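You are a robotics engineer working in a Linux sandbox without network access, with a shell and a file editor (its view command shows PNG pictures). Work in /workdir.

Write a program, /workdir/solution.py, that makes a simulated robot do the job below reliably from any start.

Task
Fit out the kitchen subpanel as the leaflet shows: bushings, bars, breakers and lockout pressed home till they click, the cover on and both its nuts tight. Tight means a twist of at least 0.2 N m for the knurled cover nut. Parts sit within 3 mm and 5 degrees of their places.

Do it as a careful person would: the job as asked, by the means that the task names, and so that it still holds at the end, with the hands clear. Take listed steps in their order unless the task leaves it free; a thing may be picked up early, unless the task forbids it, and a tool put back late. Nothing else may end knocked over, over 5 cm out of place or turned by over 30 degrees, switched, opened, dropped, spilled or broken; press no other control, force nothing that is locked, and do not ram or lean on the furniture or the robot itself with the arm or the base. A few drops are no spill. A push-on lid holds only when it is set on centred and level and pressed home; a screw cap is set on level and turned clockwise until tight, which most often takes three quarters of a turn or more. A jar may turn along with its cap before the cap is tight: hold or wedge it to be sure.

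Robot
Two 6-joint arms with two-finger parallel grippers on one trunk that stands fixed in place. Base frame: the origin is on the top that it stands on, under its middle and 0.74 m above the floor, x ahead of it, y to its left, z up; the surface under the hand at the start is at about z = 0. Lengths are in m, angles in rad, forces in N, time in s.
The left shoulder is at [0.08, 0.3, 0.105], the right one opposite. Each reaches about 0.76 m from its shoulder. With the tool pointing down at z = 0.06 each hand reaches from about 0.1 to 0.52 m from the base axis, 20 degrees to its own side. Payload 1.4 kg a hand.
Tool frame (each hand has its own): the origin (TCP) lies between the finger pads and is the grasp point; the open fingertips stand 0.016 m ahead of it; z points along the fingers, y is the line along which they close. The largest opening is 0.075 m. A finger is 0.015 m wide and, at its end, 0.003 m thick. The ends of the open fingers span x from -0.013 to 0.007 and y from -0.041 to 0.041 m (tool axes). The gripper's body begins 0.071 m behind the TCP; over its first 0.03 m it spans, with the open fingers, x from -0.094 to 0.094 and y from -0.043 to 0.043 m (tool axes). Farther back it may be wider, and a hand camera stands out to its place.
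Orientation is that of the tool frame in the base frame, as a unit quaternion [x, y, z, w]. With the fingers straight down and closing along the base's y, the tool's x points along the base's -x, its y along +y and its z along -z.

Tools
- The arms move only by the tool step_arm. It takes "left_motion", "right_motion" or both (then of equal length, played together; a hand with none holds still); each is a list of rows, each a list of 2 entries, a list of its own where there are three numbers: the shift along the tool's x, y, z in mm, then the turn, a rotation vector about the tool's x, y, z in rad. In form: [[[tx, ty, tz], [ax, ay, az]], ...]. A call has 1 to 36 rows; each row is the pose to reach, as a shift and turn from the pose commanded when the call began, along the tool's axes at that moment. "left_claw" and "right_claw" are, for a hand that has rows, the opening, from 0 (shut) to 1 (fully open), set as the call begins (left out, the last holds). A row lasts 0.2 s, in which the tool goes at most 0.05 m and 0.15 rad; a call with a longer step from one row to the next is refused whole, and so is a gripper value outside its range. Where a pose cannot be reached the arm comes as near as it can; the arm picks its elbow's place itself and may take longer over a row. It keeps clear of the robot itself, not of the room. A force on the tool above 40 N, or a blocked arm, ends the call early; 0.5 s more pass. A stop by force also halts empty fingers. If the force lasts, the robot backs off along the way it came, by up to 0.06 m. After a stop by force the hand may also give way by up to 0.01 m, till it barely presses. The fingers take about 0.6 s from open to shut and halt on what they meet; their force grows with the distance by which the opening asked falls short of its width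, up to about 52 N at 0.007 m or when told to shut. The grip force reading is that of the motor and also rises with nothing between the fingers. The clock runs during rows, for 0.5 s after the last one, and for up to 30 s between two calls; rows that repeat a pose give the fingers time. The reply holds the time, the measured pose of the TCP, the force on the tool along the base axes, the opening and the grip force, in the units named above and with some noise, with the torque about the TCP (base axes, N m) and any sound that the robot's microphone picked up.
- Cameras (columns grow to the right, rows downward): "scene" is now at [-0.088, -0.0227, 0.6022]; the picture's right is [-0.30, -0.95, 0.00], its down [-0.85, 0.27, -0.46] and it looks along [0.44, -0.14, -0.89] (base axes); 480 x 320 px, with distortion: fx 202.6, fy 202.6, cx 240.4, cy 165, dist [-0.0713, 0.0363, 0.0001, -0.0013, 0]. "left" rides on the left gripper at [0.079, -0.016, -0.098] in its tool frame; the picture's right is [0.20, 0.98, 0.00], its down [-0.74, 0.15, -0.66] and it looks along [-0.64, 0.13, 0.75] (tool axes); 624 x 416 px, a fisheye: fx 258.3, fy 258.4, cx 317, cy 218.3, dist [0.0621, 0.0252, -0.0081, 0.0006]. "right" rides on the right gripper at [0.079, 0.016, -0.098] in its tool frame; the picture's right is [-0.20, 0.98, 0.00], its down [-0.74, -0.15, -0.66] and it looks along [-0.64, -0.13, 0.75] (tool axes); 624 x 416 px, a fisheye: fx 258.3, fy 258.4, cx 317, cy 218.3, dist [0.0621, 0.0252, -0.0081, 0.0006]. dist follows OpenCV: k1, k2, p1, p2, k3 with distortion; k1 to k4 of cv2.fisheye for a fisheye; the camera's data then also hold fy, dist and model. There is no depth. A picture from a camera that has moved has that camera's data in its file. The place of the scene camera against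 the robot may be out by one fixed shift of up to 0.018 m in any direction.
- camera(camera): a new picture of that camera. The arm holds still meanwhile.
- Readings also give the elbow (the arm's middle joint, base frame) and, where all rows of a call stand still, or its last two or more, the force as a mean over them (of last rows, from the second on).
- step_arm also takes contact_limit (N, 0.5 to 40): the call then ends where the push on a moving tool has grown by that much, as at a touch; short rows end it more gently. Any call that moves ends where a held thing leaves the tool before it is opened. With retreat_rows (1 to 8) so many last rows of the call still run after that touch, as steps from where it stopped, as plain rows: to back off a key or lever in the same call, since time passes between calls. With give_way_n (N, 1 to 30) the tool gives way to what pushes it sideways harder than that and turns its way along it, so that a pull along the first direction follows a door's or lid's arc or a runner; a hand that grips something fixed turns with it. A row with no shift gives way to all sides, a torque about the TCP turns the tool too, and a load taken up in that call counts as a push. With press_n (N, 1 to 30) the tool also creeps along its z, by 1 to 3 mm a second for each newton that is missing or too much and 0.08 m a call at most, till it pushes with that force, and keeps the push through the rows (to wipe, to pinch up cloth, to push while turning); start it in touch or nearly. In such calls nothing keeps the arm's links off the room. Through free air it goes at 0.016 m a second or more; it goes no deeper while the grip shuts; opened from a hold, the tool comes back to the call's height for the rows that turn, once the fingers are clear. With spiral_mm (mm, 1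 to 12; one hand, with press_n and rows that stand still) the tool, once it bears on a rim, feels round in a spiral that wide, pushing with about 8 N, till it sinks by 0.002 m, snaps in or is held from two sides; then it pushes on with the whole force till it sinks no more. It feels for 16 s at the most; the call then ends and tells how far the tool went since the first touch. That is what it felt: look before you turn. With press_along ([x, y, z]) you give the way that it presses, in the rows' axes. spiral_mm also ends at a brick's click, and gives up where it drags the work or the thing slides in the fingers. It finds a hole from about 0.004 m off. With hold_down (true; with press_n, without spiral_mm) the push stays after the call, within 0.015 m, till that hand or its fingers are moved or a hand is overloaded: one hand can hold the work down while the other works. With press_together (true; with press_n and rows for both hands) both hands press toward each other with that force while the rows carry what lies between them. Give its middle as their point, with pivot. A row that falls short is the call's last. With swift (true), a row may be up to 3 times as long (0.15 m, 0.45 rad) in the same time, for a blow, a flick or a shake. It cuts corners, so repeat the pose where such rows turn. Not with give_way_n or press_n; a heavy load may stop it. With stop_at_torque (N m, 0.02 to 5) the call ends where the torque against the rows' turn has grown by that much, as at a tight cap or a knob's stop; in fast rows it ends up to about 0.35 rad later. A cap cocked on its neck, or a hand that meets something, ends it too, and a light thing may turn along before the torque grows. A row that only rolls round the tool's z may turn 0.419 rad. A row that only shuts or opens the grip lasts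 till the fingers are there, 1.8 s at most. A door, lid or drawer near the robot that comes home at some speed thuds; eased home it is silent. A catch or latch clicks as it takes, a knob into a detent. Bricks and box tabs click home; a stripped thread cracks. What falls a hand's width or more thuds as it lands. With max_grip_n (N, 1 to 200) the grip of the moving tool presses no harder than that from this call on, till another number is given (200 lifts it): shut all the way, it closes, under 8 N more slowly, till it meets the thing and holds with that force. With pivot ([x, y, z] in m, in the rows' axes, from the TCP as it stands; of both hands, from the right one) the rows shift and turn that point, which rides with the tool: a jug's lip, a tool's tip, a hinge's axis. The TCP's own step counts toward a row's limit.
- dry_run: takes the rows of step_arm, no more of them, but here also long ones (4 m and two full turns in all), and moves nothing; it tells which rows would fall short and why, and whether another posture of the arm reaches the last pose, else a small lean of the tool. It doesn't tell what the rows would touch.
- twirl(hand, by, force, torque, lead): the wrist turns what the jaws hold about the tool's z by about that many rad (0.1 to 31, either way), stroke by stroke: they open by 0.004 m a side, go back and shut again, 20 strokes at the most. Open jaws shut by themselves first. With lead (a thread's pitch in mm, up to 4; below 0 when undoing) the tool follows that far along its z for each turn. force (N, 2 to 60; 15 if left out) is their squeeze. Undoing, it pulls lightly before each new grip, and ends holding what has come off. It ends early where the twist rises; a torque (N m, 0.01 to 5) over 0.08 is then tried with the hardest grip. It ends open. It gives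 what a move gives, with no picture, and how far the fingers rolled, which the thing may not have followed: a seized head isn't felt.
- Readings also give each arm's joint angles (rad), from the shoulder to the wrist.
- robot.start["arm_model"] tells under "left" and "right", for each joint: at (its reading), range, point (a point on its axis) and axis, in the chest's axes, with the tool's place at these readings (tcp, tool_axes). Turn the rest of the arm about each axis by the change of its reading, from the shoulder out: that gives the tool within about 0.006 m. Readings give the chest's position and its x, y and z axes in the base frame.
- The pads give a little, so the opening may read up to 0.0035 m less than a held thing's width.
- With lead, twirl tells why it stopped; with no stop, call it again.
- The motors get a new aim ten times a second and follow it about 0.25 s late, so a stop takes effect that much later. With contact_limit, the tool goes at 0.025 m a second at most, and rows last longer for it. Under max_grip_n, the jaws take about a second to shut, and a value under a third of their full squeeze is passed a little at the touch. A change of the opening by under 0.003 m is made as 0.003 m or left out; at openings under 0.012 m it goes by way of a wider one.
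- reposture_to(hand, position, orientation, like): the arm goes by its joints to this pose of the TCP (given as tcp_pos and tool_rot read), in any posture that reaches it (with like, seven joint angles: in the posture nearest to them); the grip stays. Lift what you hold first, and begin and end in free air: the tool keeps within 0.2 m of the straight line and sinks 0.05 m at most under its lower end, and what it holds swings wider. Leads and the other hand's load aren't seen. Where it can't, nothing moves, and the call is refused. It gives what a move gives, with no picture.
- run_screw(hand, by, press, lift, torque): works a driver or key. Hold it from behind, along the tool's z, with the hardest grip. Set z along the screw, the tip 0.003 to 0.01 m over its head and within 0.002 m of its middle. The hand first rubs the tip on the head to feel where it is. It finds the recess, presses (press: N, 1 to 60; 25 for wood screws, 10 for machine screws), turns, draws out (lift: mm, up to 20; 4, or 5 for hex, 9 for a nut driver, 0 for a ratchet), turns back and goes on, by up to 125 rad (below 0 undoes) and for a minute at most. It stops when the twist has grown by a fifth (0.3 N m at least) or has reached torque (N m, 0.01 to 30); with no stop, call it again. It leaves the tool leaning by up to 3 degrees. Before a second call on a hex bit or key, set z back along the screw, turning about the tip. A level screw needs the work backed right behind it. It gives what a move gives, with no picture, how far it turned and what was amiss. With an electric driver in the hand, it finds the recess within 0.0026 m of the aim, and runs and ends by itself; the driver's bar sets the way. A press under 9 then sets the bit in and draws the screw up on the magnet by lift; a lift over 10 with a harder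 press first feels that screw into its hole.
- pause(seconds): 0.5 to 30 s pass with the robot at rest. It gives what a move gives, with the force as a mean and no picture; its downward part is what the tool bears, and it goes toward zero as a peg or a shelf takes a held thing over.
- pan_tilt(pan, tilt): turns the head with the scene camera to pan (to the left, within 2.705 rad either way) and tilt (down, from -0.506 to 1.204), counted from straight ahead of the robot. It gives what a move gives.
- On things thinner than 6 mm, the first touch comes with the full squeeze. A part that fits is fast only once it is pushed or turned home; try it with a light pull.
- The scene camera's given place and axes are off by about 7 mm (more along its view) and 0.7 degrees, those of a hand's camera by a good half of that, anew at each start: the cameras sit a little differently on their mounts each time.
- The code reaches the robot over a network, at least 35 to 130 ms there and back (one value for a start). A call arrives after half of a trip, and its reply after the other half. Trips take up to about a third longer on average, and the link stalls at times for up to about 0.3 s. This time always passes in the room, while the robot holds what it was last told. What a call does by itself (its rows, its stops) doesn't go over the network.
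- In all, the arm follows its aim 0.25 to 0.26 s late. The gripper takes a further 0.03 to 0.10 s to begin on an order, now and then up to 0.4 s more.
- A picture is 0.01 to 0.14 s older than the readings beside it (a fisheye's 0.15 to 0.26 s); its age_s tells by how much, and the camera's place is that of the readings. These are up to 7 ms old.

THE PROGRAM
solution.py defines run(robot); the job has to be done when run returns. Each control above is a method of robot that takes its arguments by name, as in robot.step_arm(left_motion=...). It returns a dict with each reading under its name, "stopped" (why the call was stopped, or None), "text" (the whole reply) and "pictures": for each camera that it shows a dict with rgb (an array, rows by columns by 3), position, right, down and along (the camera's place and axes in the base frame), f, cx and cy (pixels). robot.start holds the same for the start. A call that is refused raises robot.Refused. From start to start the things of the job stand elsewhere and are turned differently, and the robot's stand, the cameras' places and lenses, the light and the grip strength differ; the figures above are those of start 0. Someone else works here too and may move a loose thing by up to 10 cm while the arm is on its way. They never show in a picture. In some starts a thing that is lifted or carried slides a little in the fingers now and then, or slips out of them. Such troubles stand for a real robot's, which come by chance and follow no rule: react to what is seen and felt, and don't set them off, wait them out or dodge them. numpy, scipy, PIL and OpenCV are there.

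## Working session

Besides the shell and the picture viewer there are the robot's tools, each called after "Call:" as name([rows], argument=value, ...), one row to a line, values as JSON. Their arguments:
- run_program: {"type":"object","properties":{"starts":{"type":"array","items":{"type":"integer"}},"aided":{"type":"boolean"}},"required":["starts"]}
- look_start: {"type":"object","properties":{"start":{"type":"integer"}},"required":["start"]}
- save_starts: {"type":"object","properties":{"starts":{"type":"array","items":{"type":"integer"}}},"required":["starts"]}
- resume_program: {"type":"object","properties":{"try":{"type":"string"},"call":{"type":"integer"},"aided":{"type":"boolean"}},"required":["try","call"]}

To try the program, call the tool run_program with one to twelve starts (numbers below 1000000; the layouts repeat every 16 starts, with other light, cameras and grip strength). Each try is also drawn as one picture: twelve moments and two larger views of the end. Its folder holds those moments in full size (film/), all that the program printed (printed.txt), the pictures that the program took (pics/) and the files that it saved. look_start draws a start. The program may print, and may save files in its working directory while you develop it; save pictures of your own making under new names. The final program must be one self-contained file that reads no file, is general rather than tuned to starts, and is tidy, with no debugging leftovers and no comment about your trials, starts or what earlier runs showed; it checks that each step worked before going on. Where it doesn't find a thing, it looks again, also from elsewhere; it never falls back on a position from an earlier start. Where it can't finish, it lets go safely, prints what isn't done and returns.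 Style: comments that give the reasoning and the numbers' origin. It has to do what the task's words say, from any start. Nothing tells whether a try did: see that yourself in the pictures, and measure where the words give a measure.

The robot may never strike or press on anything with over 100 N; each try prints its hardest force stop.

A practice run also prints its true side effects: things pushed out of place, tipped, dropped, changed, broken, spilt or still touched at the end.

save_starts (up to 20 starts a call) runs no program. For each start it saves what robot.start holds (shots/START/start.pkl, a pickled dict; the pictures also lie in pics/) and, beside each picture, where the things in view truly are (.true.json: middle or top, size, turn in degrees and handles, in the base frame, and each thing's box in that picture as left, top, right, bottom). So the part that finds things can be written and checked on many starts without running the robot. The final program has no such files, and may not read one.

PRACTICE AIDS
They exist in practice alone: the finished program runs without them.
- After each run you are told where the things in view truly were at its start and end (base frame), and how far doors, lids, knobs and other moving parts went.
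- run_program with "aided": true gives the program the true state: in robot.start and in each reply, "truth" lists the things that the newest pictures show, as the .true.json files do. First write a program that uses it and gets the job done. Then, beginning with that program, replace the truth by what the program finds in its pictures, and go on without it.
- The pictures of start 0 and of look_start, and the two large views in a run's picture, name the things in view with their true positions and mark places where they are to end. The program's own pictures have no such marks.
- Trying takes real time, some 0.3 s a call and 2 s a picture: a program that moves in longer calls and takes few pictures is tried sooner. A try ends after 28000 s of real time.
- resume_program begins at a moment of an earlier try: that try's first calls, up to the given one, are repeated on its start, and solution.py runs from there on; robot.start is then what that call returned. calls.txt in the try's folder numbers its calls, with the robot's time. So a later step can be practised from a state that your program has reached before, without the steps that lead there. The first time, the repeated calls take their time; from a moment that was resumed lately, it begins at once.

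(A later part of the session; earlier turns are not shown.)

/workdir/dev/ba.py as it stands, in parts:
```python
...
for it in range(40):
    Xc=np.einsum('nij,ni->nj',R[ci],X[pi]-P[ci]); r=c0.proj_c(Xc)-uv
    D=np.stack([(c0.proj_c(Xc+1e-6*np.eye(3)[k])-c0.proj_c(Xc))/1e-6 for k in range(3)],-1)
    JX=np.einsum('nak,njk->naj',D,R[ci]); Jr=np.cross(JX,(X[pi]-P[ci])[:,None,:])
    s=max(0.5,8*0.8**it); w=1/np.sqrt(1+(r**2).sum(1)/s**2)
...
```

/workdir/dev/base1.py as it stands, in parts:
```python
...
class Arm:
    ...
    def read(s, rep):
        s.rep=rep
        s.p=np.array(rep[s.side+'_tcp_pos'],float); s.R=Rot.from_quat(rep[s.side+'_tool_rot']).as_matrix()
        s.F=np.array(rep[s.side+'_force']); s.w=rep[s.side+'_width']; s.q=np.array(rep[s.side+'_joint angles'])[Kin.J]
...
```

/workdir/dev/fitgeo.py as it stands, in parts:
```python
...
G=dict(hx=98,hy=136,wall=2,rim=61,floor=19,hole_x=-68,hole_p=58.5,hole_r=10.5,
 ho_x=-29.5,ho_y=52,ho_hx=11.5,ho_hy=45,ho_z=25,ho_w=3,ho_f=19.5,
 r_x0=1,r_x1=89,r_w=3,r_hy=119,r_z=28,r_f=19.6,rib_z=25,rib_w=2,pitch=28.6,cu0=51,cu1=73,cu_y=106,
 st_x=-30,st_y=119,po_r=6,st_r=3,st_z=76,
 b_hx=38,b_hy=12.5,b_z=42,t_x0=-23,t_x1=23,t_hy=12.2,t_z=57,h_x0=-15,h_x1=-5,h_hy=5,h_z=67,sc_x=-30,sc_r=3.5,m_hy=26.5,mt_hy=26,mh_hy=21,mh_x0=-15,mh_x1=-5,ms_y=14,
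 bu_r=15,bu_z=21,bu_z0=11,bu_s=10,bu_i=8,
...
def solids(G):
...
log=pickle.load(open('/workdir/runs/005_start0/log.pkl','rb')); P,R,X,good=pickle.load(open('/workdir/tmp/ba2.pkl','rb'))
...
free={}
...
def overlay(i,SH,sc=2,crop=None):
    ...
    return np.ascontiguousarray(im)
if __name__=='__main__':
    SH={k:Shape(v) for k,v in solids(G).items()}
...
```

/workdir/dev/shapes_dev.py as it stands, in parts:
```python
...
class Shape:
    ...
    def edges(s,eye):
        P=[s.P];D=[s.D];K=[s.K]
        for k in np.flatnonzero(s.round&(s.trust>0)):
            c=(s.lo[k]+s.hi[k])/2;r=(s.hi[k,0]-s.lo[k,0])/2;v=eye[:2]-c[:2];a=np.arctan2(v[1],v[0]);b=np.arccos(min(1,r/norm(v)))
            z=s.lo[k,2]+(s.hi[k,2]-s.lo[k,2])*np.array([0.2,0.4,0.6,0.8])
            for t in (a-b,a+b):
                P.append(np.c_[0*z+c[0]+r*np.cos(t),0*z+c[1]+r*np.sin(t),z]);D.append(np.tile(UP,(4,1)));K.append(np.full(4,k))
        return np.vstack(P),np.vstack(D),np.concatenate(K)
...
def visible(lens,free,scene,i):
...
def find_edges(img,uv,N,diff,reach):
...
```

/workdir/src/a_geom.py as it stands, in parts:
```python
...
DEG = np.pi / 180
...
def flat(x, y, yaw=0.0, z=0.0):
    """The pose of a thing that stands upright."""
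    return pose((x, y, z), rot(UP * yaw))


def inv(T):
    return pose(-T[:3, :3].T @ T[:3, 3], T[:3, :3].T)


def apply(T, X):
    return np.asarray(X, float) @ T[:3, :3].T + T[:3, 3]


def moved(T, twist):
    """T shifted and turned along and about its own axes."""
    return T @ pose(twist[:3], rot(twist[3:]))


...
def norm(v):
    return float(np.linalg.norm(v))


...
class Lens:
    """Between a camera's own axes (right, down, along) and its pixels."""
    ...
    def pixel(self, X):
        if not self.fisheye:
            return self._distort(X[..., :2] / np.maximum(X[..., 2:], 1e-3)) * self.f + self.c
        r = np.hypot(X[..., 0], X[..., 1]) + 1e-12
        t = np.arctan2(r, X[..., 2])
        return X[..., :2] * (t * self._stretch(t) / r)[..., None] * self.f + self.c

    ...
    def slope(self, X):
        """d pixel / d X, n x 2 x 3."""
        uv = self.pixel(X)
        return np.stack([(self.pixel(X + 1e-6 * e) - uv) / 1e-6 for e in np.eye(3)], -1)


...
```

View /workdir/tmp/a.png

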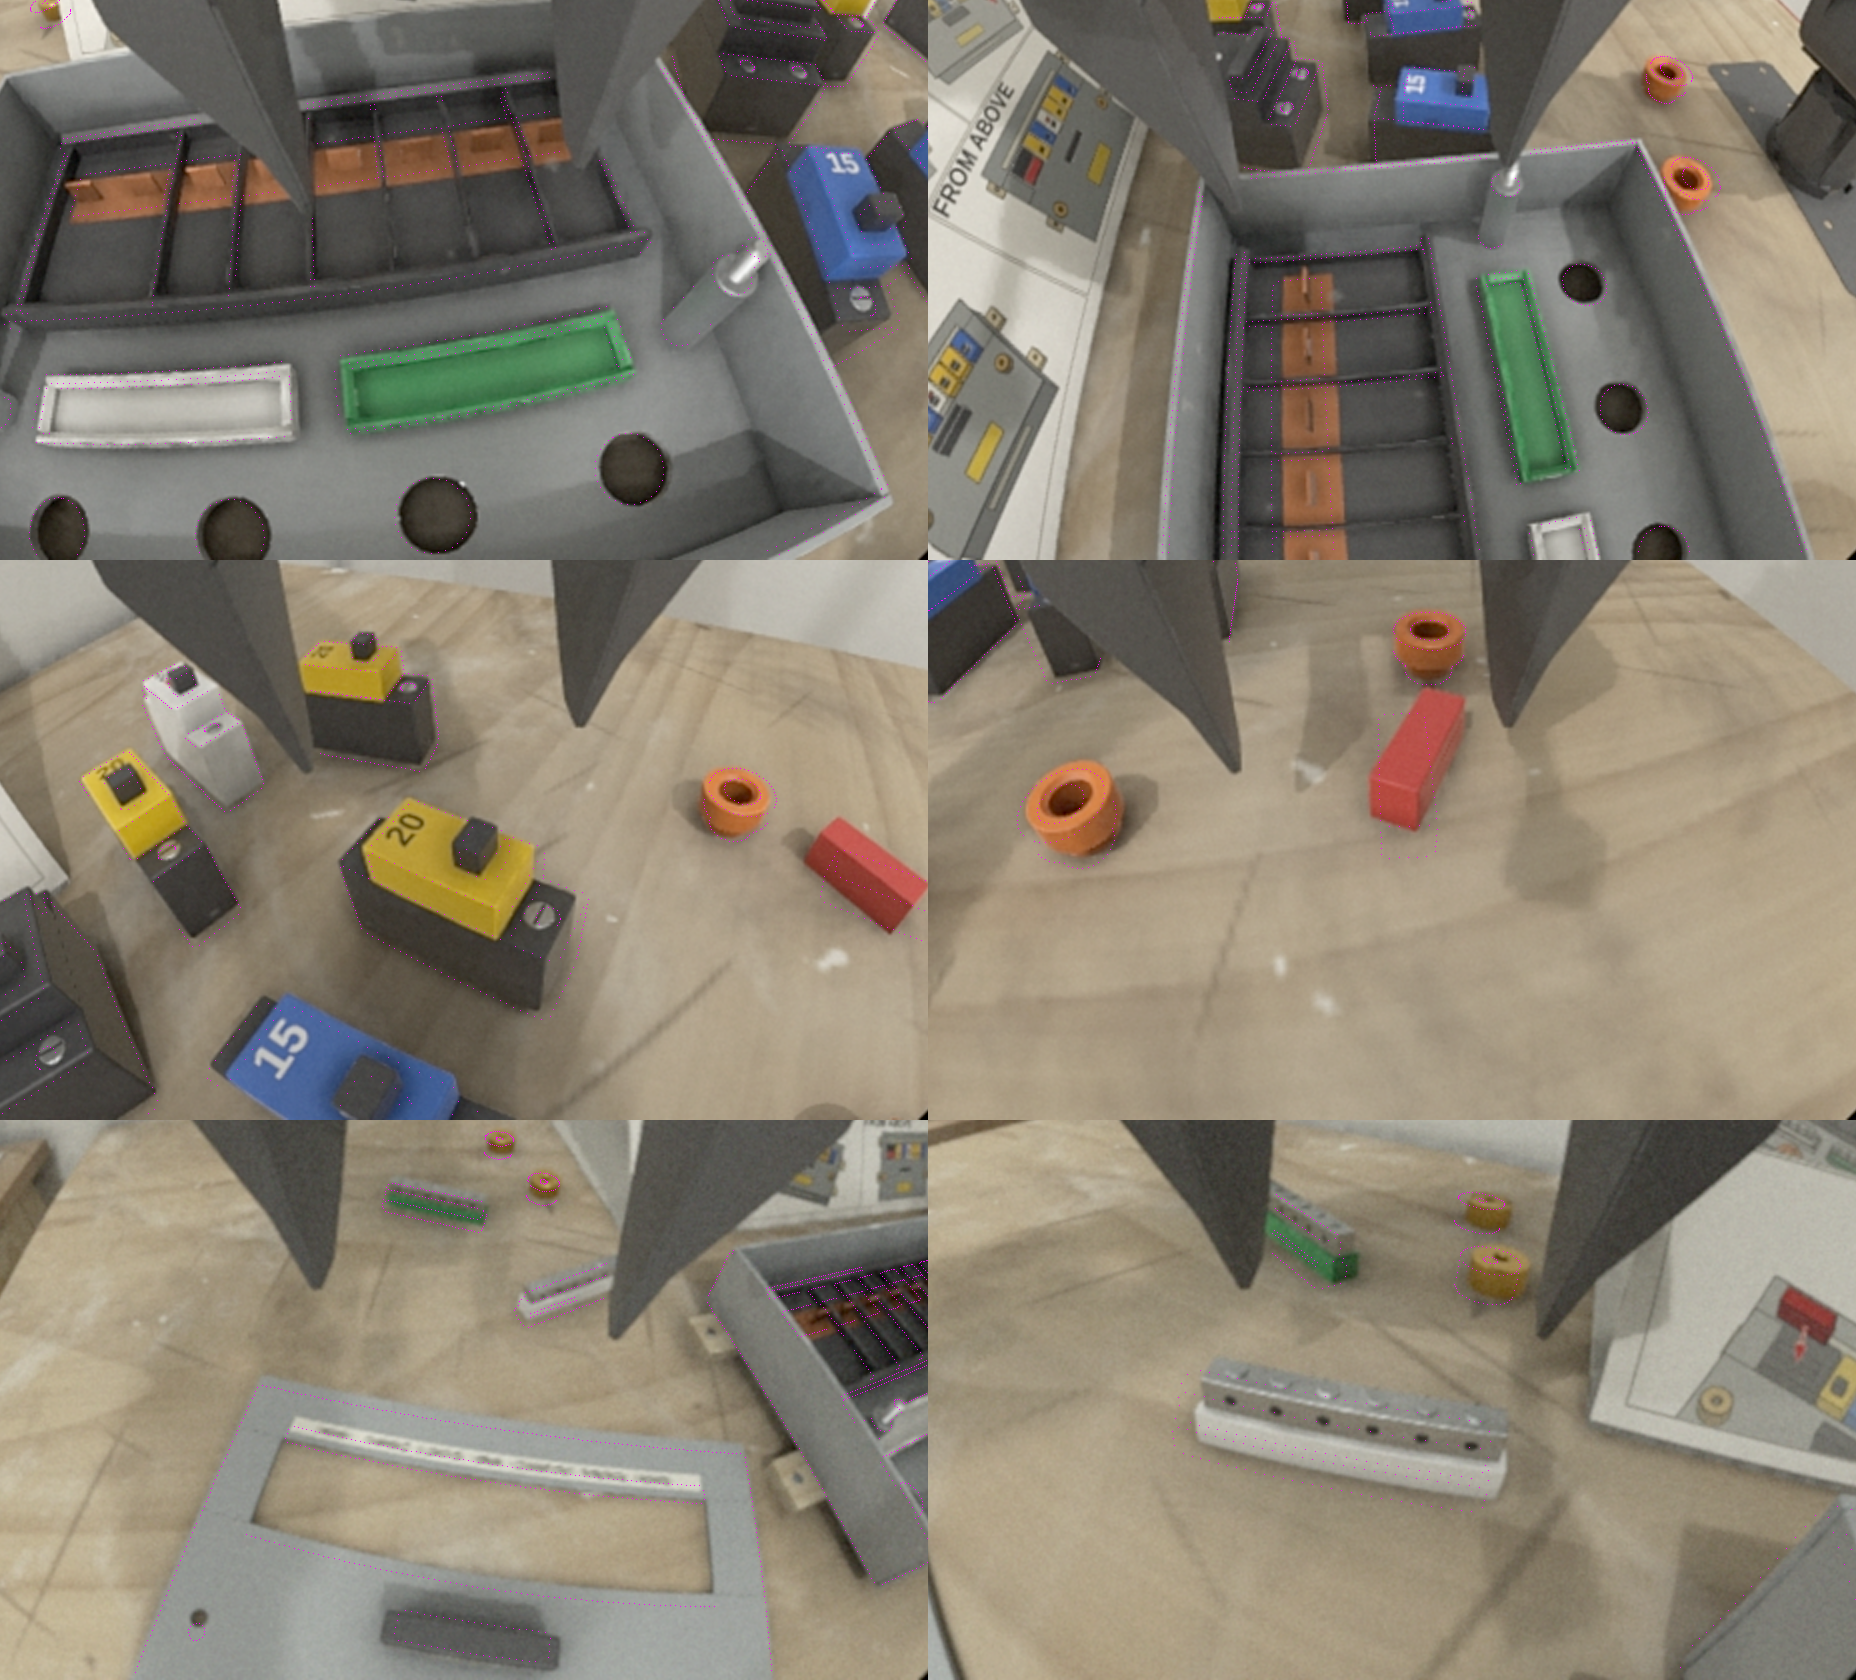

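```bash
cd /workdir; cat > dev/fitgeo2.py <<'EOF'
import os; os.environ['OMP_NUM_THREADS']='1'
src=open('/workdir/dev/fitgeo.py').read().replace("if __name__=='__main__':","if False:"); exec(src)
import scipy.sparse as sp
OB[-1][1]+=0.006
G.update(ch_x0=-14,ch_x1=-2,w_x0=24,w_x1=72,s_x0=76,s_x1=86,c_hole_x=-27)
if os.path.exists('/workdir/tmp/geo.pkl') and len(sys.argv)>1:
    G0,OB,CT,X=pickle.load(open('/workdir/tmp/geo.pkl','rb')); G.update(G0); exec(sys.argv[1])
obs,_=pickle.load(open('/workdir/tmp/tracks.pkl','rb')); obs=obs[good[obs[:,1].astype(int)]]
ids,pi=np.unique(obs[:,1].astype(int),return_inverse=True); ci=obs[:,0].astype(int); uvs=obs[:,2:]
if len(X)!=len(ids): X=X[ids]
keys=list(G); n=len(log); m=len(OB); NY=6*n+3*m+len(keys); lens=Lens(log[0]['pic'])
imgs=[e['pic']['rgb'].astype(np.float32) for e in log]
T0=np.array([[t['centre'][0],t['centre'][1],(t['yaw']+90)*DEG] for t in truth])
for it,reach in enumerate((5,4,3,3,2,2,2,2) if len(sys.argv)<2 else (3,3,2,2,2)):
    S=solids(G); SH={k:Shape(v) for k,v in S.items()}
    dS={}
    for j,key in enumerate(keys):
        G2=dict(G);G2[key]+=0.01;S2=solids(G2)
        for k in S:
            if any(np.abs(a[2]-b[2]).max()+np.abs(a[3]-b[3]).max()>0 for a,b in zip(S[k],S2[k])): dS.setdefault(k,[]).append((j,Shape(S2[k],counts=SH[k].counts)))
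    H=np.zeros((NY,NY));g=np.zeros(NY);stat={}
    for i in range(n):
        scene=[(SH[o[0]],inv(CT[i])@flat(*o[1:])) for o in OB]
        for k,o in enumerate(OB):
            Tc=scene[k][1]
            if norm(Tc[:3,3])>(0.42 if o[0] in('box','cover') else 0.36): continue
            v=visible(lens,free[log[i]['side']],scene,k)
            if len(v['P'])<8: continue
            Xc=apply(Tc,v['P']);uv=lens.pixel(Xc);off,w=find_edges(imgs[i],uv,v['N'],v['diff'],reach)
            A=np.einsum('na,nak->nk',v['N'],lens.slope(Xc));J=np.zeros((len(A),NY))
            J[:,6*i:6*i+6]=-np.c_[A,np.cross(Xc,A)];Ao=A@Tc[:3,:3]
            J[:,6*n+3*k:6*n+3*k+3]=np.c_[(A@CT[i][:3,:3].T)[:,:2],np.cross(v['P'],Ao)[:,2]]
            eye=inv(Tc)[:3,3]
            for j,s2 in dS[o[0]]: J[:,6*n+3*m+j]=((s2.edges(eye)[0][v['idx']]-v['P'])*Ao).sum(1)/0.01
            ww=w*v['w']/(1+(off/(0.25*reach))**2)**2/0.5**2
            H+=(J*ww[:,None]).T@J;g+=J.T@(ww*off);stat.setdefault(o[0],[]).append(np.where(w>0,off,9))
    # tracks
    CTa=np.array(CT);Xc=np.einsum('nij,ni->nj',CTa[ci,:3,:3],X[pi]-CTa[ci,:3,3]);r=uvs-lens.pixel(Xc);D=lens.slope(Xc);w=np.sqrt(1/(1+(r**2).sum(1)/0.5**2))/0.3
    Jc=-np.concatenate([D,np.cross(Xc[:,None],D)],2)*w[:,None,None];JX=np.einsum('nak,njk->naj',D,CTa[ci,:3,:3])*w[:,None,None];rw=(r*w[:,None]).ravel()
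    rows=np.arange(2*len(r)).reshape(-1,2,1)
    Jc=sp.csr_matrix((Jc.ravel(),((rows+np.zeros(6,int)).ravel(),((ci[:,None]*6+np.arange(6))[:,None]+np.zeros((1,2,1),int)).ravel())),shape=(2*len(r),NY))
    V=np.zeros((len(X),3,3));np.add.at(V,pi,np.einsum('nai,naj->nij',JX,JX));V+=np.eye(3)*10
    JX=sp.csr_matrix((JX.ravel(),((rows+np.zeros(3,int)).ravel(),((pi[:,None]*3+np.arange(3))[:,None]+np.zeros((1,2,1),int)).ravel())),shape=(2*len(r),3*len(X)))
    gx=JX.T@rw;wz=(np.abs(X[:,2])<0.0025)/(1+(X[:,2]/0.001)**2)/0.001**2;V[:,2,2]+=wz;gx[2::3]-=wz*X[:,2]
    Vi=sp.block_diag(list(np.linalg.inv(V)),format='csr');W=(Jc.T@JX)
    H+=(Jc.T@Jc-W@Vi@W.T).toarray();g+=Jc.T@rw-W@(Vi@gx)
    pr=np.r_[np.tile([1/0.01]*3+[1/0.05]*3,n),np.full(3*m,1/0.02),np.full(len(keys),1/1.5)]**2;H+=np.diag(pr)
    for k in range(len(truth)):
        a=6*n+3*k;wt=1/np.array([0.0003,0.0003,0.3*DEG])**2;H[a:a+3,a:a+3]+=np.diag(wt);g[a:a+3]+=wt*(T0[k]-OB[k][1:])
    d=np.linalg.solve(H,g);X=X+(Vi@(gx-W.T@d)).reshape(-1,3)
    CT=[moved(T,d[6*i:6*i+6]) for i,T in enumerate(CT)]
    for k in range(m): OB[k][1:]=list(np.array(OB[k][1:])+d[6*n+3*k:6*n+3*k+3])
    for j,key in enumerate(keys): G[key]+=d[6*n+3*m+j]
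    print(it,{k:(len(np.concatenate(v)),round(float((np.abs(np.concatenate(v))<0.7).mean()),2)) for k,v in stat.items()},flush=True)
sd=np.sqrt(np.diag(np.linalg.inv(H)))[6*n+3*m:]
print(', '.join(f'{k}={G[k]:.1f}'+('?' if s>0.3 else '') for k,s in zip(keys,sd)))
print([(o[0],((np.array(o[1:])-T0[k])*[1000,1000,1/DEG]).round(1).tolist()) for k,o in enumerate(OB[:-2])],OB[-2:])
pickle.dump((G,OB,CT,X),open('/workdir/tmp/geo.pkl','wb'))
SH={k:Shape(v) for k,v in solids(G).items()}
cv2.imwrite('/workdir/tmp/a.png',np.vstack([np.hstack([overlay(i,SH,3,c) for i,c in r]) for r in (((22,(250,196,560,416)),(12,(130,196,440,416))),((34,(150,196,460,416)),(38,(150,196,460,416))))]))
EOF
time python3 dev/fitgeo2.py
```

```text
0 {'bushing': (3330, 0.13), 'yellow': (6319, 0.23), 'blue': (7167, 0.14), 'lockout': (576, 0.06), 'main': (5569, 0.19), 'box': (29979, 0.18), 'white': (1685, 0.27), 'neutral': (1912, 0.06), 'cover': (3683, 0.15), 'nut': (988, 0.08), 'ground': (1076, 0.1)}
1 {'bushing': (3235, 0.33), 'yellow': (6515, 0.33), 'blue': (7397, 0.23), 'lockout': (575, 0.07), 'main': (5502, 0.26), 'box': (26836, 0.43), 'white': (1683, 0.44), 'neutral': (1940, 0.09), 'nut': (979, 0.14), 'cover': (4034, 0.38), 'ground': (1084, 0.15)}
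2 {'bushing': (3239, 0.44), 'yellow': (6476, 0.45), 'blue': (7426, 0.36), 'lockout': (572, 0.09), 'main': (5509, 0.38), 'box': (27037, 0.67), 'white': (1673, 0.65), 'neutral': (2087, 0.12), 'nut': (966, 0.21), 'cover': (3216, 0.56), 'ground': (1089, 0.17)}
3 {'bushing': (3243, 0.53), 'yellow': (6246, 0.56), 'blue': (7229, 0.49), 'lockout': (571, 0.09), 'main': (5487, 0.5), 'box': (26587, 0.73), 'white': (1623, 0.79), 'neutral': (2157, 0.13), 'nut': (965, 0.29), 'cover': (3264, 0.6), 'ground': (1113, 0.18)}
4 {'bushing': (3275, 0.67), 'yellow': (6233, 0.7), 'blue': (7211, 0.59), 'lockout': (594, 0.11), 'main': (5454, 0.63), 'box': (23656, 0.79), 'white': (1614, 0.84), 'neutral': (2119, 0.16), 'nut': (962, 0.4), 'cover': (3199, 0.61), 'ground': (1093, 0.19)}
5 {'bushing': (3273, 0.73), 'yellow': (6233, 0.74), 'blue': (7223, 0.65), 'lockout': (593, 0.11), 'main': (5410, 0.65), 'box': (24358, 0.78), 'white': (1612, 0.85), 'neutral': (2113, 0.17), 'nut': (964, 0.43), 'cover': (3321, 0.6), 'ground': (1094, 0.18)}
6 {'bushing': (3269, 0.76), 'yellow': (6206, 0.76), 'blue': (6983, 0.72), 'lockout': (593, 0.1), 'main': (5372, 0.66), 'box': (24408, 0.78), 'white': (1608, 0.85), 'neutral': (2118, 0.19), 'nut': (950, 0.46), 'cover': (3194, 0.62), 'ground': (1093, 0.19)}
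7 {'bushing': (3265, 0.79), 'yellow': (6184, 0.77), 'blue': (6977, 0.78), 'lockout': (610, 0.09), 'main': (5374, 0.67), 'box': (24762, 0.78), 'white': (1610, 0.85), 'neutral': (2106, 0.19), 'nut': (948, 0.5), 'cover': (3903, 0.57), 'ground': (1095, 0.17)}
hx=99.8, hy=134.9, wall=2.9, rim=61.3, floor=15.4, hole_x=-67.7, hole_p=59.8, hole_r=11.1, ho_x=-29.8, ho_y=51.9, ho_hx=11.2, ho_hy=44.1, ho_z=24.2, ho_w=4.1, ho_f=19.5?, r_x0=2.0, r_x1=84.4, r_w=1.4, r_hy=116.3, r_z=30.6, r_f=19.2, rib_z=27.0, rib_w=1.7, pitch=28.0, cu0=47.0, cu1=69.3, cu_y=106.3, st_x=-29.8, st_y=118.8, po_r=6.6, st_r=3.0, st_z=75.0, b_hx=37.6, b_hy=12.2, b_z=38.6, t_x0=-23.1, t_x1=22.8, t_hy=12.5, t_z=55.1, h_x0=-14.2, h_x1=-5.9, h_hy=5.6, h_z=66.2, sc_x=-30.5, sc_r=4.3, m_hy=25.9, mt_hy=26.0, mh_hy=19.7, mh_x0=-15.7, mh_x1=-5.7, ms_y=14.0, bu_r=14.9, bu_z=20.2, bu_z0=9.5, bu_s=9.4, bu_i=7.6, l_hx=7.9, l_hy=25.0?, l_z=17.1, ba_hx=7.0, ba_hy=39.8, ba_z=5.1, bt_hx=4.0, bt_hy=38.0, bt_z=18.3, n_r=12.5, n_z=13.3, n_i=3.3, c_hx=101.5, c_hy=139.2, c_z=3.0, w_x0=22.7, w_x1=71.5, w_y=112.2, ch_x0=-17.1, ch_x1=-4.2, ch_y=30.3?, ch_z=30.3, la_x0=-78.8, la_x1=-42.0?, la_y=39.8, s_x0=72.5, s_x1=79.0, s_y=110.0, c_hole_x=-27.4, c_hole_y=118.1, c_hole_r=3.7
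[('cover', [-0.5, 0.1, 0.2]), ('bushing', [1.1, 0.3, -0.0]), ('bushing', [0.2, 0.4, -0.0]), ('bushing', [0.6, 0.1, -0.0]), ('bushing', [-0.7, 0.8, -0.0]), ('neutral', [-1.9, 0.4, 0.1]), ('ground', [0.1, 0.5, -0.1]), ('main', [-0.1, -0.6, 0.1]), ('yellow', [0.5, 0.4, -0.4]), ('blue', [0.5, 0.4, -0.0]), ('white', [-0.5, -0.9, -0.2]), ('yellow', [0.3, -0.2, 0.1]), ('yellow', [-0.1, -0.6, 0.1]), ('blue', [-0.0, -0.5, 0.2]), ('nut', [0.6, -0.3, -0.0]), ('nut', [0.0, -0.3, -0.0])] [['box', np.float64(0.33122985071013183), np.float64(-0.1501427441726422), np.float64(-0.0037778667081976806)], ['lockout', np.float64(0.17920824667067622), np.float64(-0.5605755449213338), np.float64(1.3909880403644292)]]
real	0m44.109s
user	0m43.670s
sys	0m0.343s
```

View /workdir/tmp/a.png

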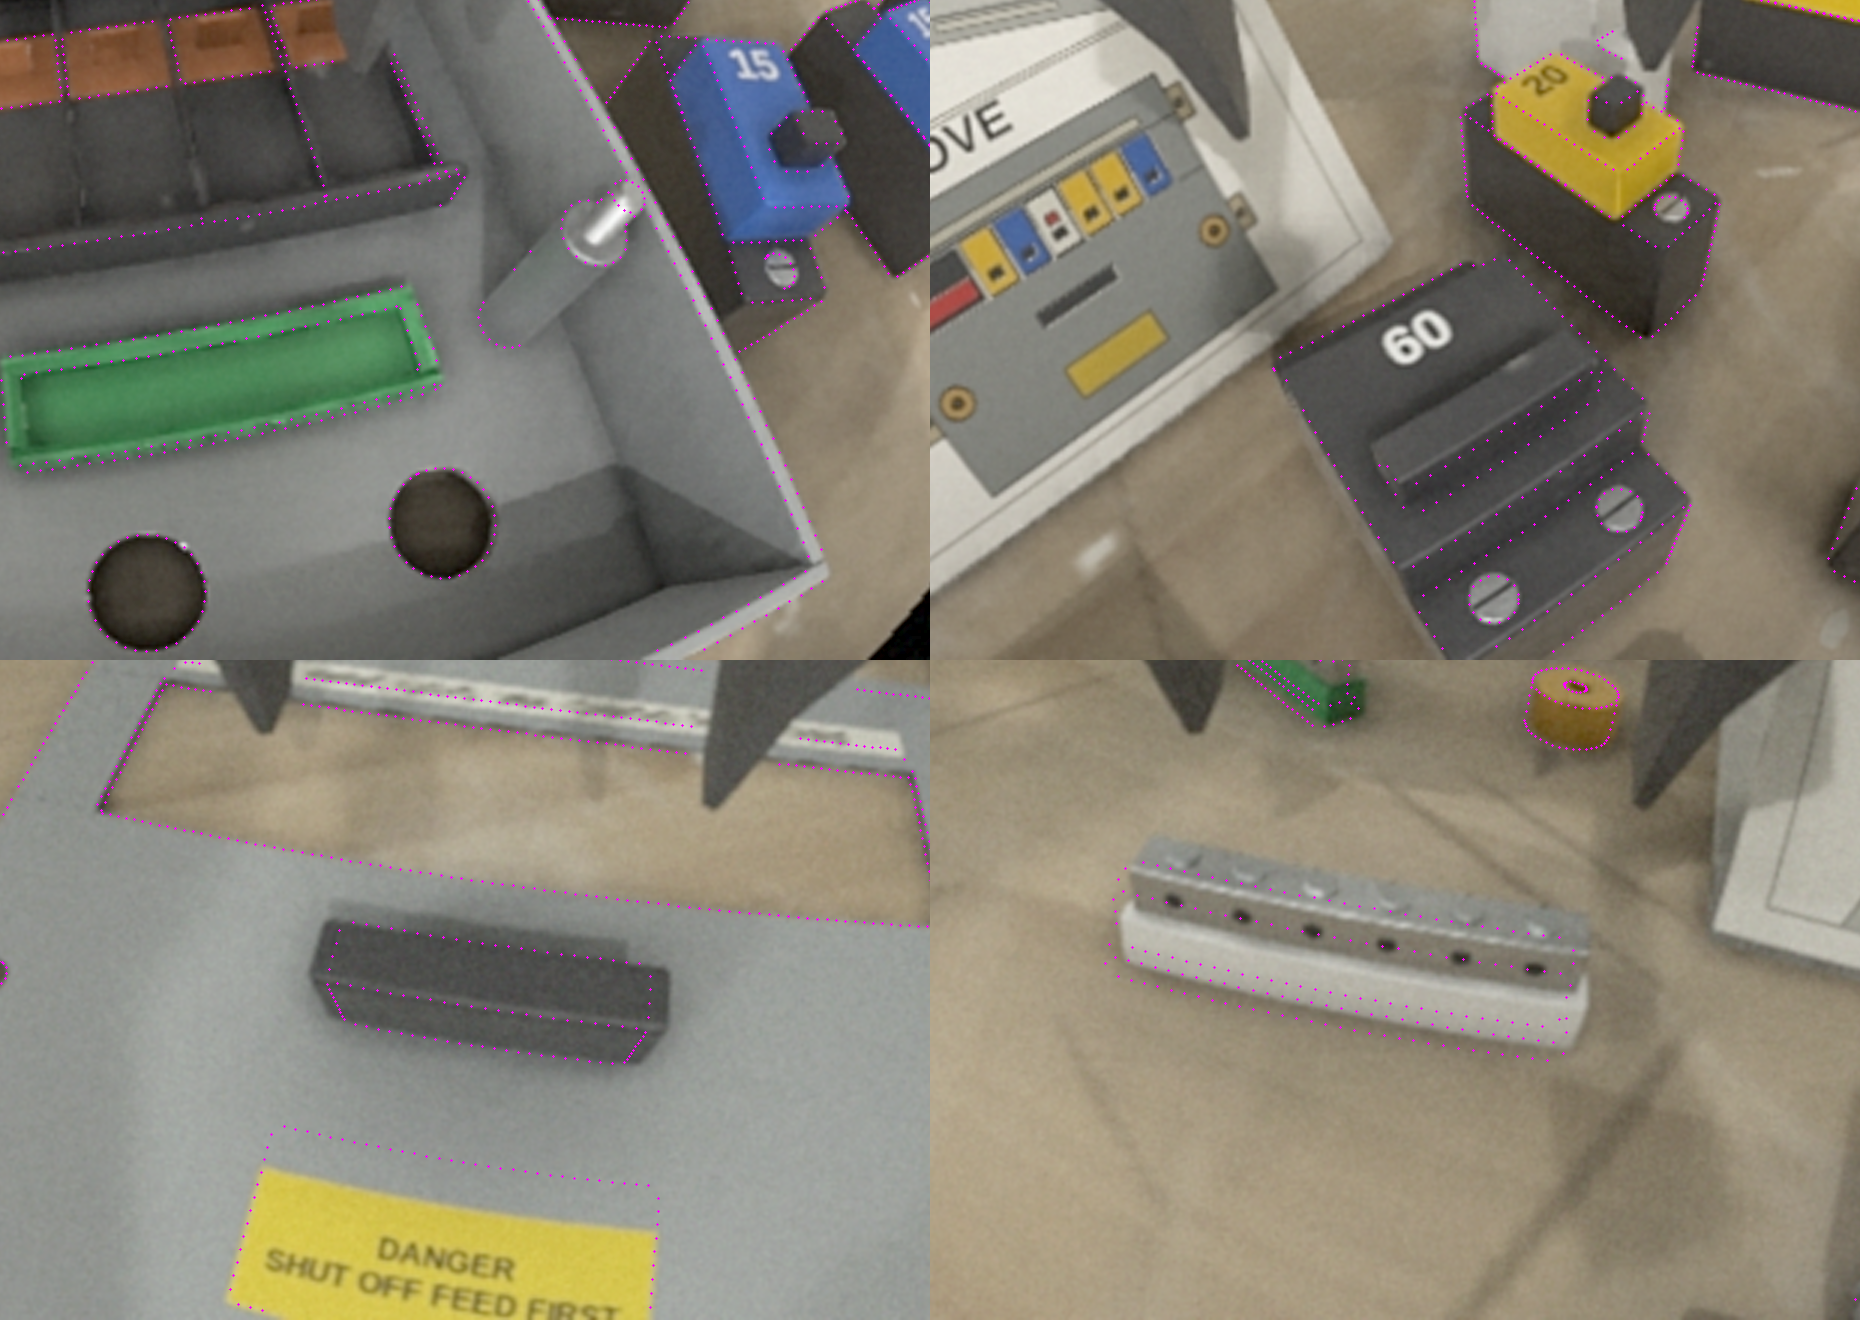

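```bash
cd /workdir; python3 dev/fitgeo2.py "G.update(ba_z=11,bt_z=21,bt_hx=4.5,bt_hy=39,ba_hx=7,ba_hy=40,ch_y=33,la_x1=-51,c_hx=105,s_x0=76,s_x1=84,r_w=3,rib_w=2,ho_f=17,r_f=18,l_z=16,l_hy=24); OB[-1][1:]=[0.184,-0.562,1.33]; OB[5][1:]=[0.464,0.069,13*DEG]" | tail -3;  python3 dev/fitgeo2.py "pass" | tail -3; sed -i 's/((22,(250,196,560,416)),(12,(130,196,440,416))),((34,(150,196,460,416)),(38,(150,196,460,416)))/((2,(200,150,510,370)),(33,(150,196,460,416))),((36,(150,196,460,416)),(38,(150,196,460,416)))/' dev/fitgeo2.py;  python3 dev/fitgeo2.py "pass" | tail -3
```

```text
4 {'bushing': (3300, 0.81), 'yellow': (5998, 0.78), 'blue': (6625, 0.8), 'lockout': (531, 0.16), 'main': (5351, 0.73), 'box': (25671, 0.77), 'white': (1590, 0.84), 'neutral': (1867, 0.74), 'cover': (4025, 0.92), 'nut': (952, 0.69), 'ground': (1082, 0.4)}
hx=99.9, hy=135.0, wall=2.9, rim=61.3, floor=15.3, hole_x=-67.8, hole_p=59.9, hole_r=11.1, ho_x=-29.9, ho_y=52.0, ho_hx=11.2, ho_hy=44.2, ho_z=24.2, ho_w=4.0, ho_f=17.0?, r_x0=1.8, r_x1=82.9, r_w=1.6, r_hy=116.5, r_z=31.1, r_f=19.1, rib_z=27.0, rib_w=1.8, pitch=28.0, cu0=47.0, cu1=69.4, cu_y=106.4, st_x=-29.8, st_y=118.9, po_r=6.6, st_r=3.1, st_z=74.9, b_hx=37.6, b_hy=12.1, b_z=38.6, t_x0=-23.0, t_x1=22.9, t_hy=12.6, t_z=55.0, h_x0=-14.0, h_x1=-5.8, h_hy=5.6, h_z=66.1, sc_x=-30.5, sc_r=4.3, m_hy=26.0, mt_hy=26.0, mh_hy=19.6, mh_x0=-14.5, mh_x1=-5.5, ms_y=14.1, bu_r=14.9, bu_z=20.2, bu_z0=9.5, bu_s=9.5, bu_i=7.7, l_hx=7.8, l_hy=23.7, l_z=16.3?, ba_hx=7.4, ba_hy=39.6, ba_z=10.3, bt_hx=5.1, bt_hy=38.2, bt_z=20.2, n_r=12.7, n_z=12.9, n_i=2.9, c_hx=104.4, c_hy=139.5, c_z=2.9, w_x0=20.2, w_x1=69.4, w_y=112.3, ch_x0=-19.7, ch_x1=-6.5, ch_y=34.1, ch_z=30.3, la_x0=-81.6, la_x1=-53.8, la_y=39.9, s_x0=73.8, s_x1=83.3, s_y=110.1, c_hole_x=-29.9, c_hole_y=118.3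, c_hole_r=3.8
[('cover', [-0.2, -0.3, 0.4]), ('bushing', [0.5, -0.0, -0.0]), ('bushing', [-0.2, -0.0, -0.0]), ('bushing', [0.4, -0.3, -0.0]), ('bushing', [-0.5, 0.5, -0.0]), ('neutral', [0.2, 0.0, -0.1]), ('ground', [0.2, 0.5, -0.0]), ('main', [-0.4, -0.1, 0.3]), ('yellow', [0.4, 0.4, -0.2]), ('blue', [0.1, 0.5, 0.3]), ('white', [-0.4, -0.3, 0.0]), ('yellow', [0.2, 0.2, 0.2]), ('yellow', [0.2, -0.5, 0.3]), ('blue', [-0.3, -0.5, 0.4]), ('nut', [0.2, -0.2, -0.0]), ('nut', [-0.4, 0.1, 0.0])] [['box', np.float64(0.3300426631931764), np.float64(-0.14984417026389446), np.float64(-0.00041400254668062575)], ['lockout', np.float64(0.18399370521457373), np.float64(-0.5623934723553243), np.float64(1.3207445188954328)]]
4 {'bushing': (3300, 0.81), 'yellow': (5910, 0.78), 'blue': (6544, 0.8), 'lockout': (531, 0.15), 'main': (5355, 0.75), 'box': (25325, 0.77), 'white': (1587, 0.84), 'neutral': (1872, 0.75), 'cover': (4022, 0.92), 'nut': (943, 0.71), 'ground': (1074, 0.48)}
hx=99.9, hy=135.0, wall=2.9, rim=61.3, floor=15.3, hole_x=-67.8, hole_p=59.9, hole_r=11.1, ho_x=-29.9, ho_y=52.0, ho_hx=11.2, ho_hy=44.2, ho_z=24.2, ho_w=4.0, ho_f=17.0?, r_x0=1.8, r_x1=82.9, r_w=1.5, r_hy=116.6, r_z=31.0, r_f=19.1, rib_z=27.0, rib_w=1.8, pitch=28.0, cu0=47.0, cu1=69.4, cu_y=106.4, st_x=-29.8, st_y=118.9, po_r=6.6, st_r=3.1, st_z=74.9, b_hx=37.6, b_hy=12.1, b_z=38.7, t_x0=-23.0, t_x1=22.9, t_hy=12.6, t_z=55.1, h_x0=-14.0, h_x1=-5.8, h_hy=5.6, h_z=66.1, sc_x=-30.5, sc_r=4.3, m_hy=25.9, mt_hy=26.0, mh_hy=19.5, mh_x0=-14.3, mh_x1=-5.4, ms_y=14.1, bu_r=14.9, bu_z=20.3, bu_z0=9.5, bu_s=9.5, bu_i=7.7, l_hx=7.7, l_hy=23.6, l_z=16.6?, ba_hx=7.3, ba_hy=39.6, ba_z=11.1, bt_hx=5.1, bt_hy=37.8, bt_z=20.4, n_r=12.7, n_z=12.9, n_i=2.8, c_hx=104.4, c_hy=139.5, c_z=2.9, w_x0=20.1, w_x1=69.4, w_y=112.4, ch_x0=-19.7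, ch_x1=-6.5, ch_y=34.3, ch_z=30.2, la_x0=-81.7, la_x1=-53.9, la_y=39.9, s_x0=73.7, s_x1=83.2, s_y=110.1, c_hole_x=-30.0, c_hole_y=118.4, c_hole_r=3.8
[('cover', [-0.2, -0.3, 0.4]), ('bushing', [0.5, -0.0, -0.0]), ('bushing', [-0.2, -0.0, -0.0]), ('bushing', [0.4, -0.3, -0.0]), ('bushing', [-0.5, 0.5, -0.0]), ('neutral', [0.1, -0.0, -0.1]), ('ground', [0.3, 0.3, -0.0]), ('main', [-0.5, -0.1, 0.3]), ('yellow', [0.4, 0.4, -0.2]), ('blue', [0.1, 0.5, 0.3]), ('white', [-0.4, -0.2, 0.1]), ('yellow', [0.1, 0.2, 0.1]), ('yellow', [0.2, -0.5, 0.3]), ('blue', [-0.3, -0.5, 0.4]), ('nut', [0.2, -0.2, -0.0]), ('nut', [-0.3, 0.2, 0.0])] [['box', np.float64(0.3300175721134782), np.float64(-0.14983382181598012), np.float64(-0.00030189904987473943)], ['lockout', np.float64(0.18400584242122092), np.float64(-0.5625013142978468), np.float64(1.3172120300030057)]]
4 {'bushing': (3299, 0.81), 'yellow': (5900, 0.77), 'blue': (6541, 0.8), 'lockout': (554, 0.16), 'main': (5352, 0.75), 'box': (25474, 0.77), 'white': (1586, 0.85), 'neutral': (1607, 0.81), 'cover': (4036, 0.93), 'nut': (942, 0.73), 'ground': (1033, 0.6)}
hx=99.9, hy=135.0, wall=2.9, rim=61.3, floor=15.4, hole_x=-67.8, hole_p=59.9, hole_r=11.1, ho_x=-29.9, ho_y=52.0, ho_hx=11.2, ho_hy=44.2, ho_z=24.3, ho_w=4.0, ho_f=17.0?, r_x0=1.8, r_x1=82.9, r_w=1.5, r_hy=116.5, r_z=31.1, r_f=19.2, rib_z=27.1, rib_w=1.8, pitch=28.0, cu0=47.0, cu1=69.4, cu_y=106.4, st_x=-29.8, st_y=118.9, po_r=6.6, st_r=3.1, st_z=74.9, b_hx=37.6, b_hy=12.1, b_z=38.8, t_x0=-23.0, t_x1=22.9, t_hy=12.6, t_z=55.1, h_x0=-13.9, h_x1=-5.8, h_hy=5.7, h_z=66.1, sc_x=-30.5, sc_r=4.3, m_hy=25.9, mt_hy=26.0, mh_hy=19.5, mh_x0=-14.2, mh_x1=-5.4, ms_y=14.0, bu_r=14.9, bu_z=20.3, bu_z0=9.5, bu_s=9.5, bu_i=7.7, l_hx=7.7, l_hy=23.6, l_z=17.4, ba_hx=7.0, ba_hy=39.6, ba_z=11.8, bt_hx=5.2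, bt_hy=37.8, bt_z=20.8, n_r=12.7, n_z=12.9, n_i=2.7, c_hx=104.4, c_hy=139.5, c_z=2.9, w_x0=20.1, w_x1=69.4, w_y=112.4, ch_x0=-19.7, ch_x1=-6.5, ch_y=34.3, ch_z=30.2, la_x0=-81.7, la_x1=-53.9, la_y=39.9, s_x0=73.7, s_x1=83.2, s_y=110.2, c_hole_x=-30.0, c_hole_y=118.4, c_hole_r=3.8
[('cover', [-0.1, -0.2, 0.4]), ('bushing', [0.6, -0.0, -0.0]), ('bushing', [-0.2, 0.0, -0.0]), ('bushing', [0.4, -0.3, -0.0]), ('bushing', [-0.5, 0.5, -0.0]), ('neutral', [-0.0, -0.1, -0.1]), ('ground', [0.1, 0.3, 0.1]), ('main', [-0.4, -0.1, 0.3]), ('yellow', [0.4, 0.4, -0.2]), ('blue', [0.1, 0.5, 0.3]), ('white', [-0.4, -0.3, 0.1]), ('yellow', [0.2, 0.1, 0.1]), ('yellow', [0.2, -0.5, 0.3]), ('blue', [-0.3, -0.5, 0.4]), ('nut', [0.4, -0.2, -0.0]), ('nut', [-0.3, 0.3, 0.0])] [['box', np.float64(0.3300869579893707), np.float64(-0.14981334069356006), np.float64(-0.0005186308552939394)], ['lockout', np.float64(0.1839448918456482), np.float64(-0.5621642153718305), np.float64(1.3361291430644018)]]
```

View /workdir/tmp/a.png

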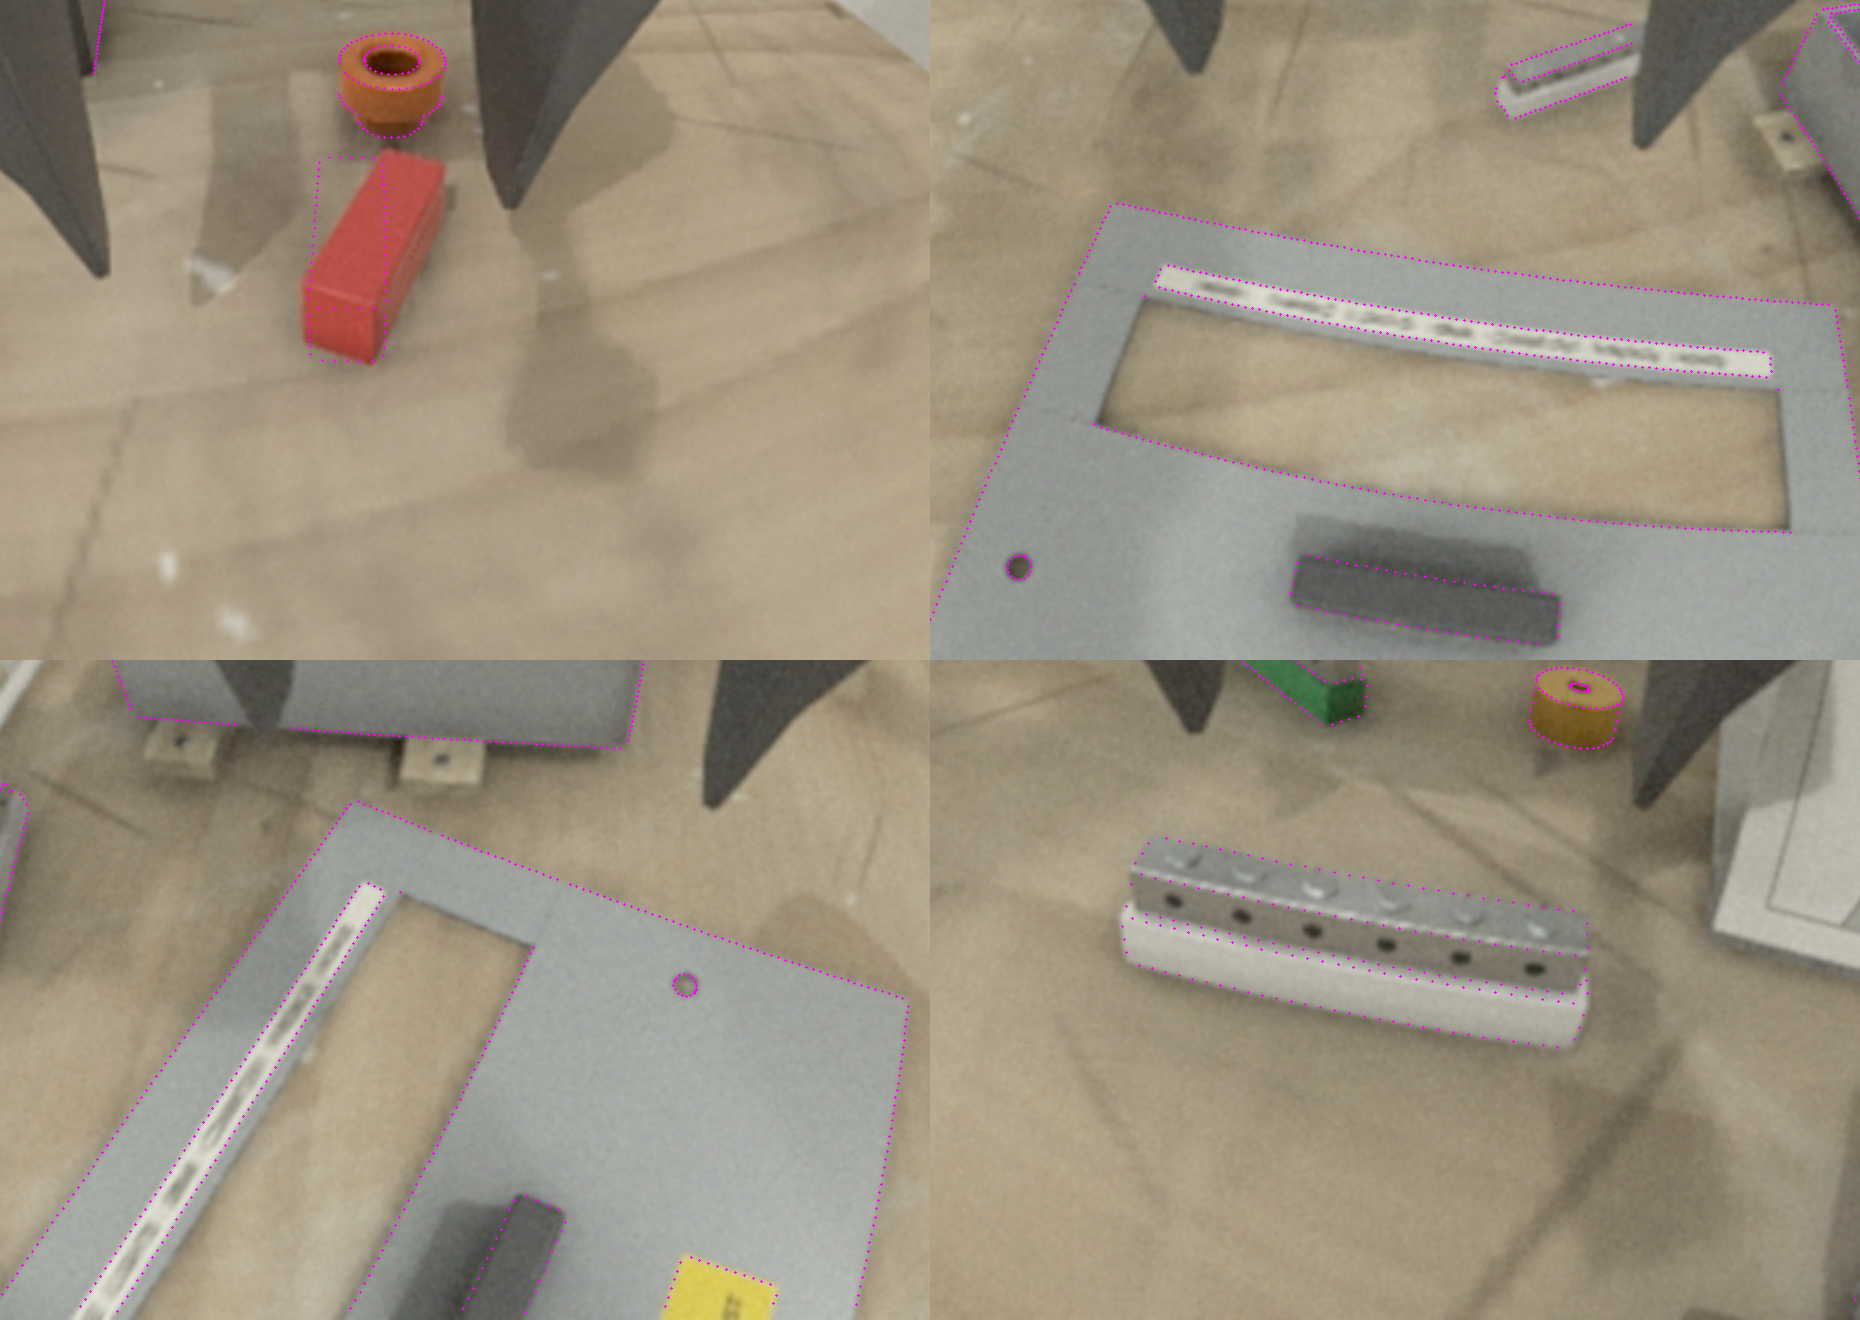

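```bash
cd /workdir; python3 dev/fitgeo2.py "OB[-1][1:]=[0.185,-0.567,1.08]; G.update(l_z=18,l_hx=8,l_hy=24)" >/dev/null; python3 dev/fitgeo2.py "pass" | tail -3 | grep -o "lockout[^)]*)\|l_h[xy]=[0-9.]*\|l_z=[0-9.]*\|ba_z=[0-9.]*\|bt_z=[0-9.]*"; cat > tmp/t.py <<'EOF'
import pickle,cv2,numpy as np
log=pickle.load(open('runs/006_start0/log.pkl','rb'))
out=[]
for i in (13,9,5):
    im=log[i]['pic']['rgb'][::-1,::-1,::-1][40:260,110:470]
    im=cv2.resize(im,None,fx=2.5,fy=2.5,interpolation=cv2.INTER_CUBIC); im=np.clip(im*2.6-30,0,255).astype(np.uint8); out.append(im); print(log[i]['w'])
im=log[21]['pic']['rgb'][::-1,::-1,::-1][200:376,220:508]; out.append(np.clip(cv2.resize(im,(900,550),interpolation=cv2.INTER_CUBIC)*2.0-10,0,255).astype(np.uint8))
cv2.imwrite('tmp/a.png',np.vstack([np.hstack(out[:2]),np.hstack(out[2:])]))
EOF
python3 tmp/t.py
```

```text
lockout': (578, 0.96)
l_hx=7.9
l_hy=23.4
l_z=19.4
ba_z=12.3
bt_z=21.0
lockout', np.float64(0.182382355775023)
0.0751
0.0301
0.0
```

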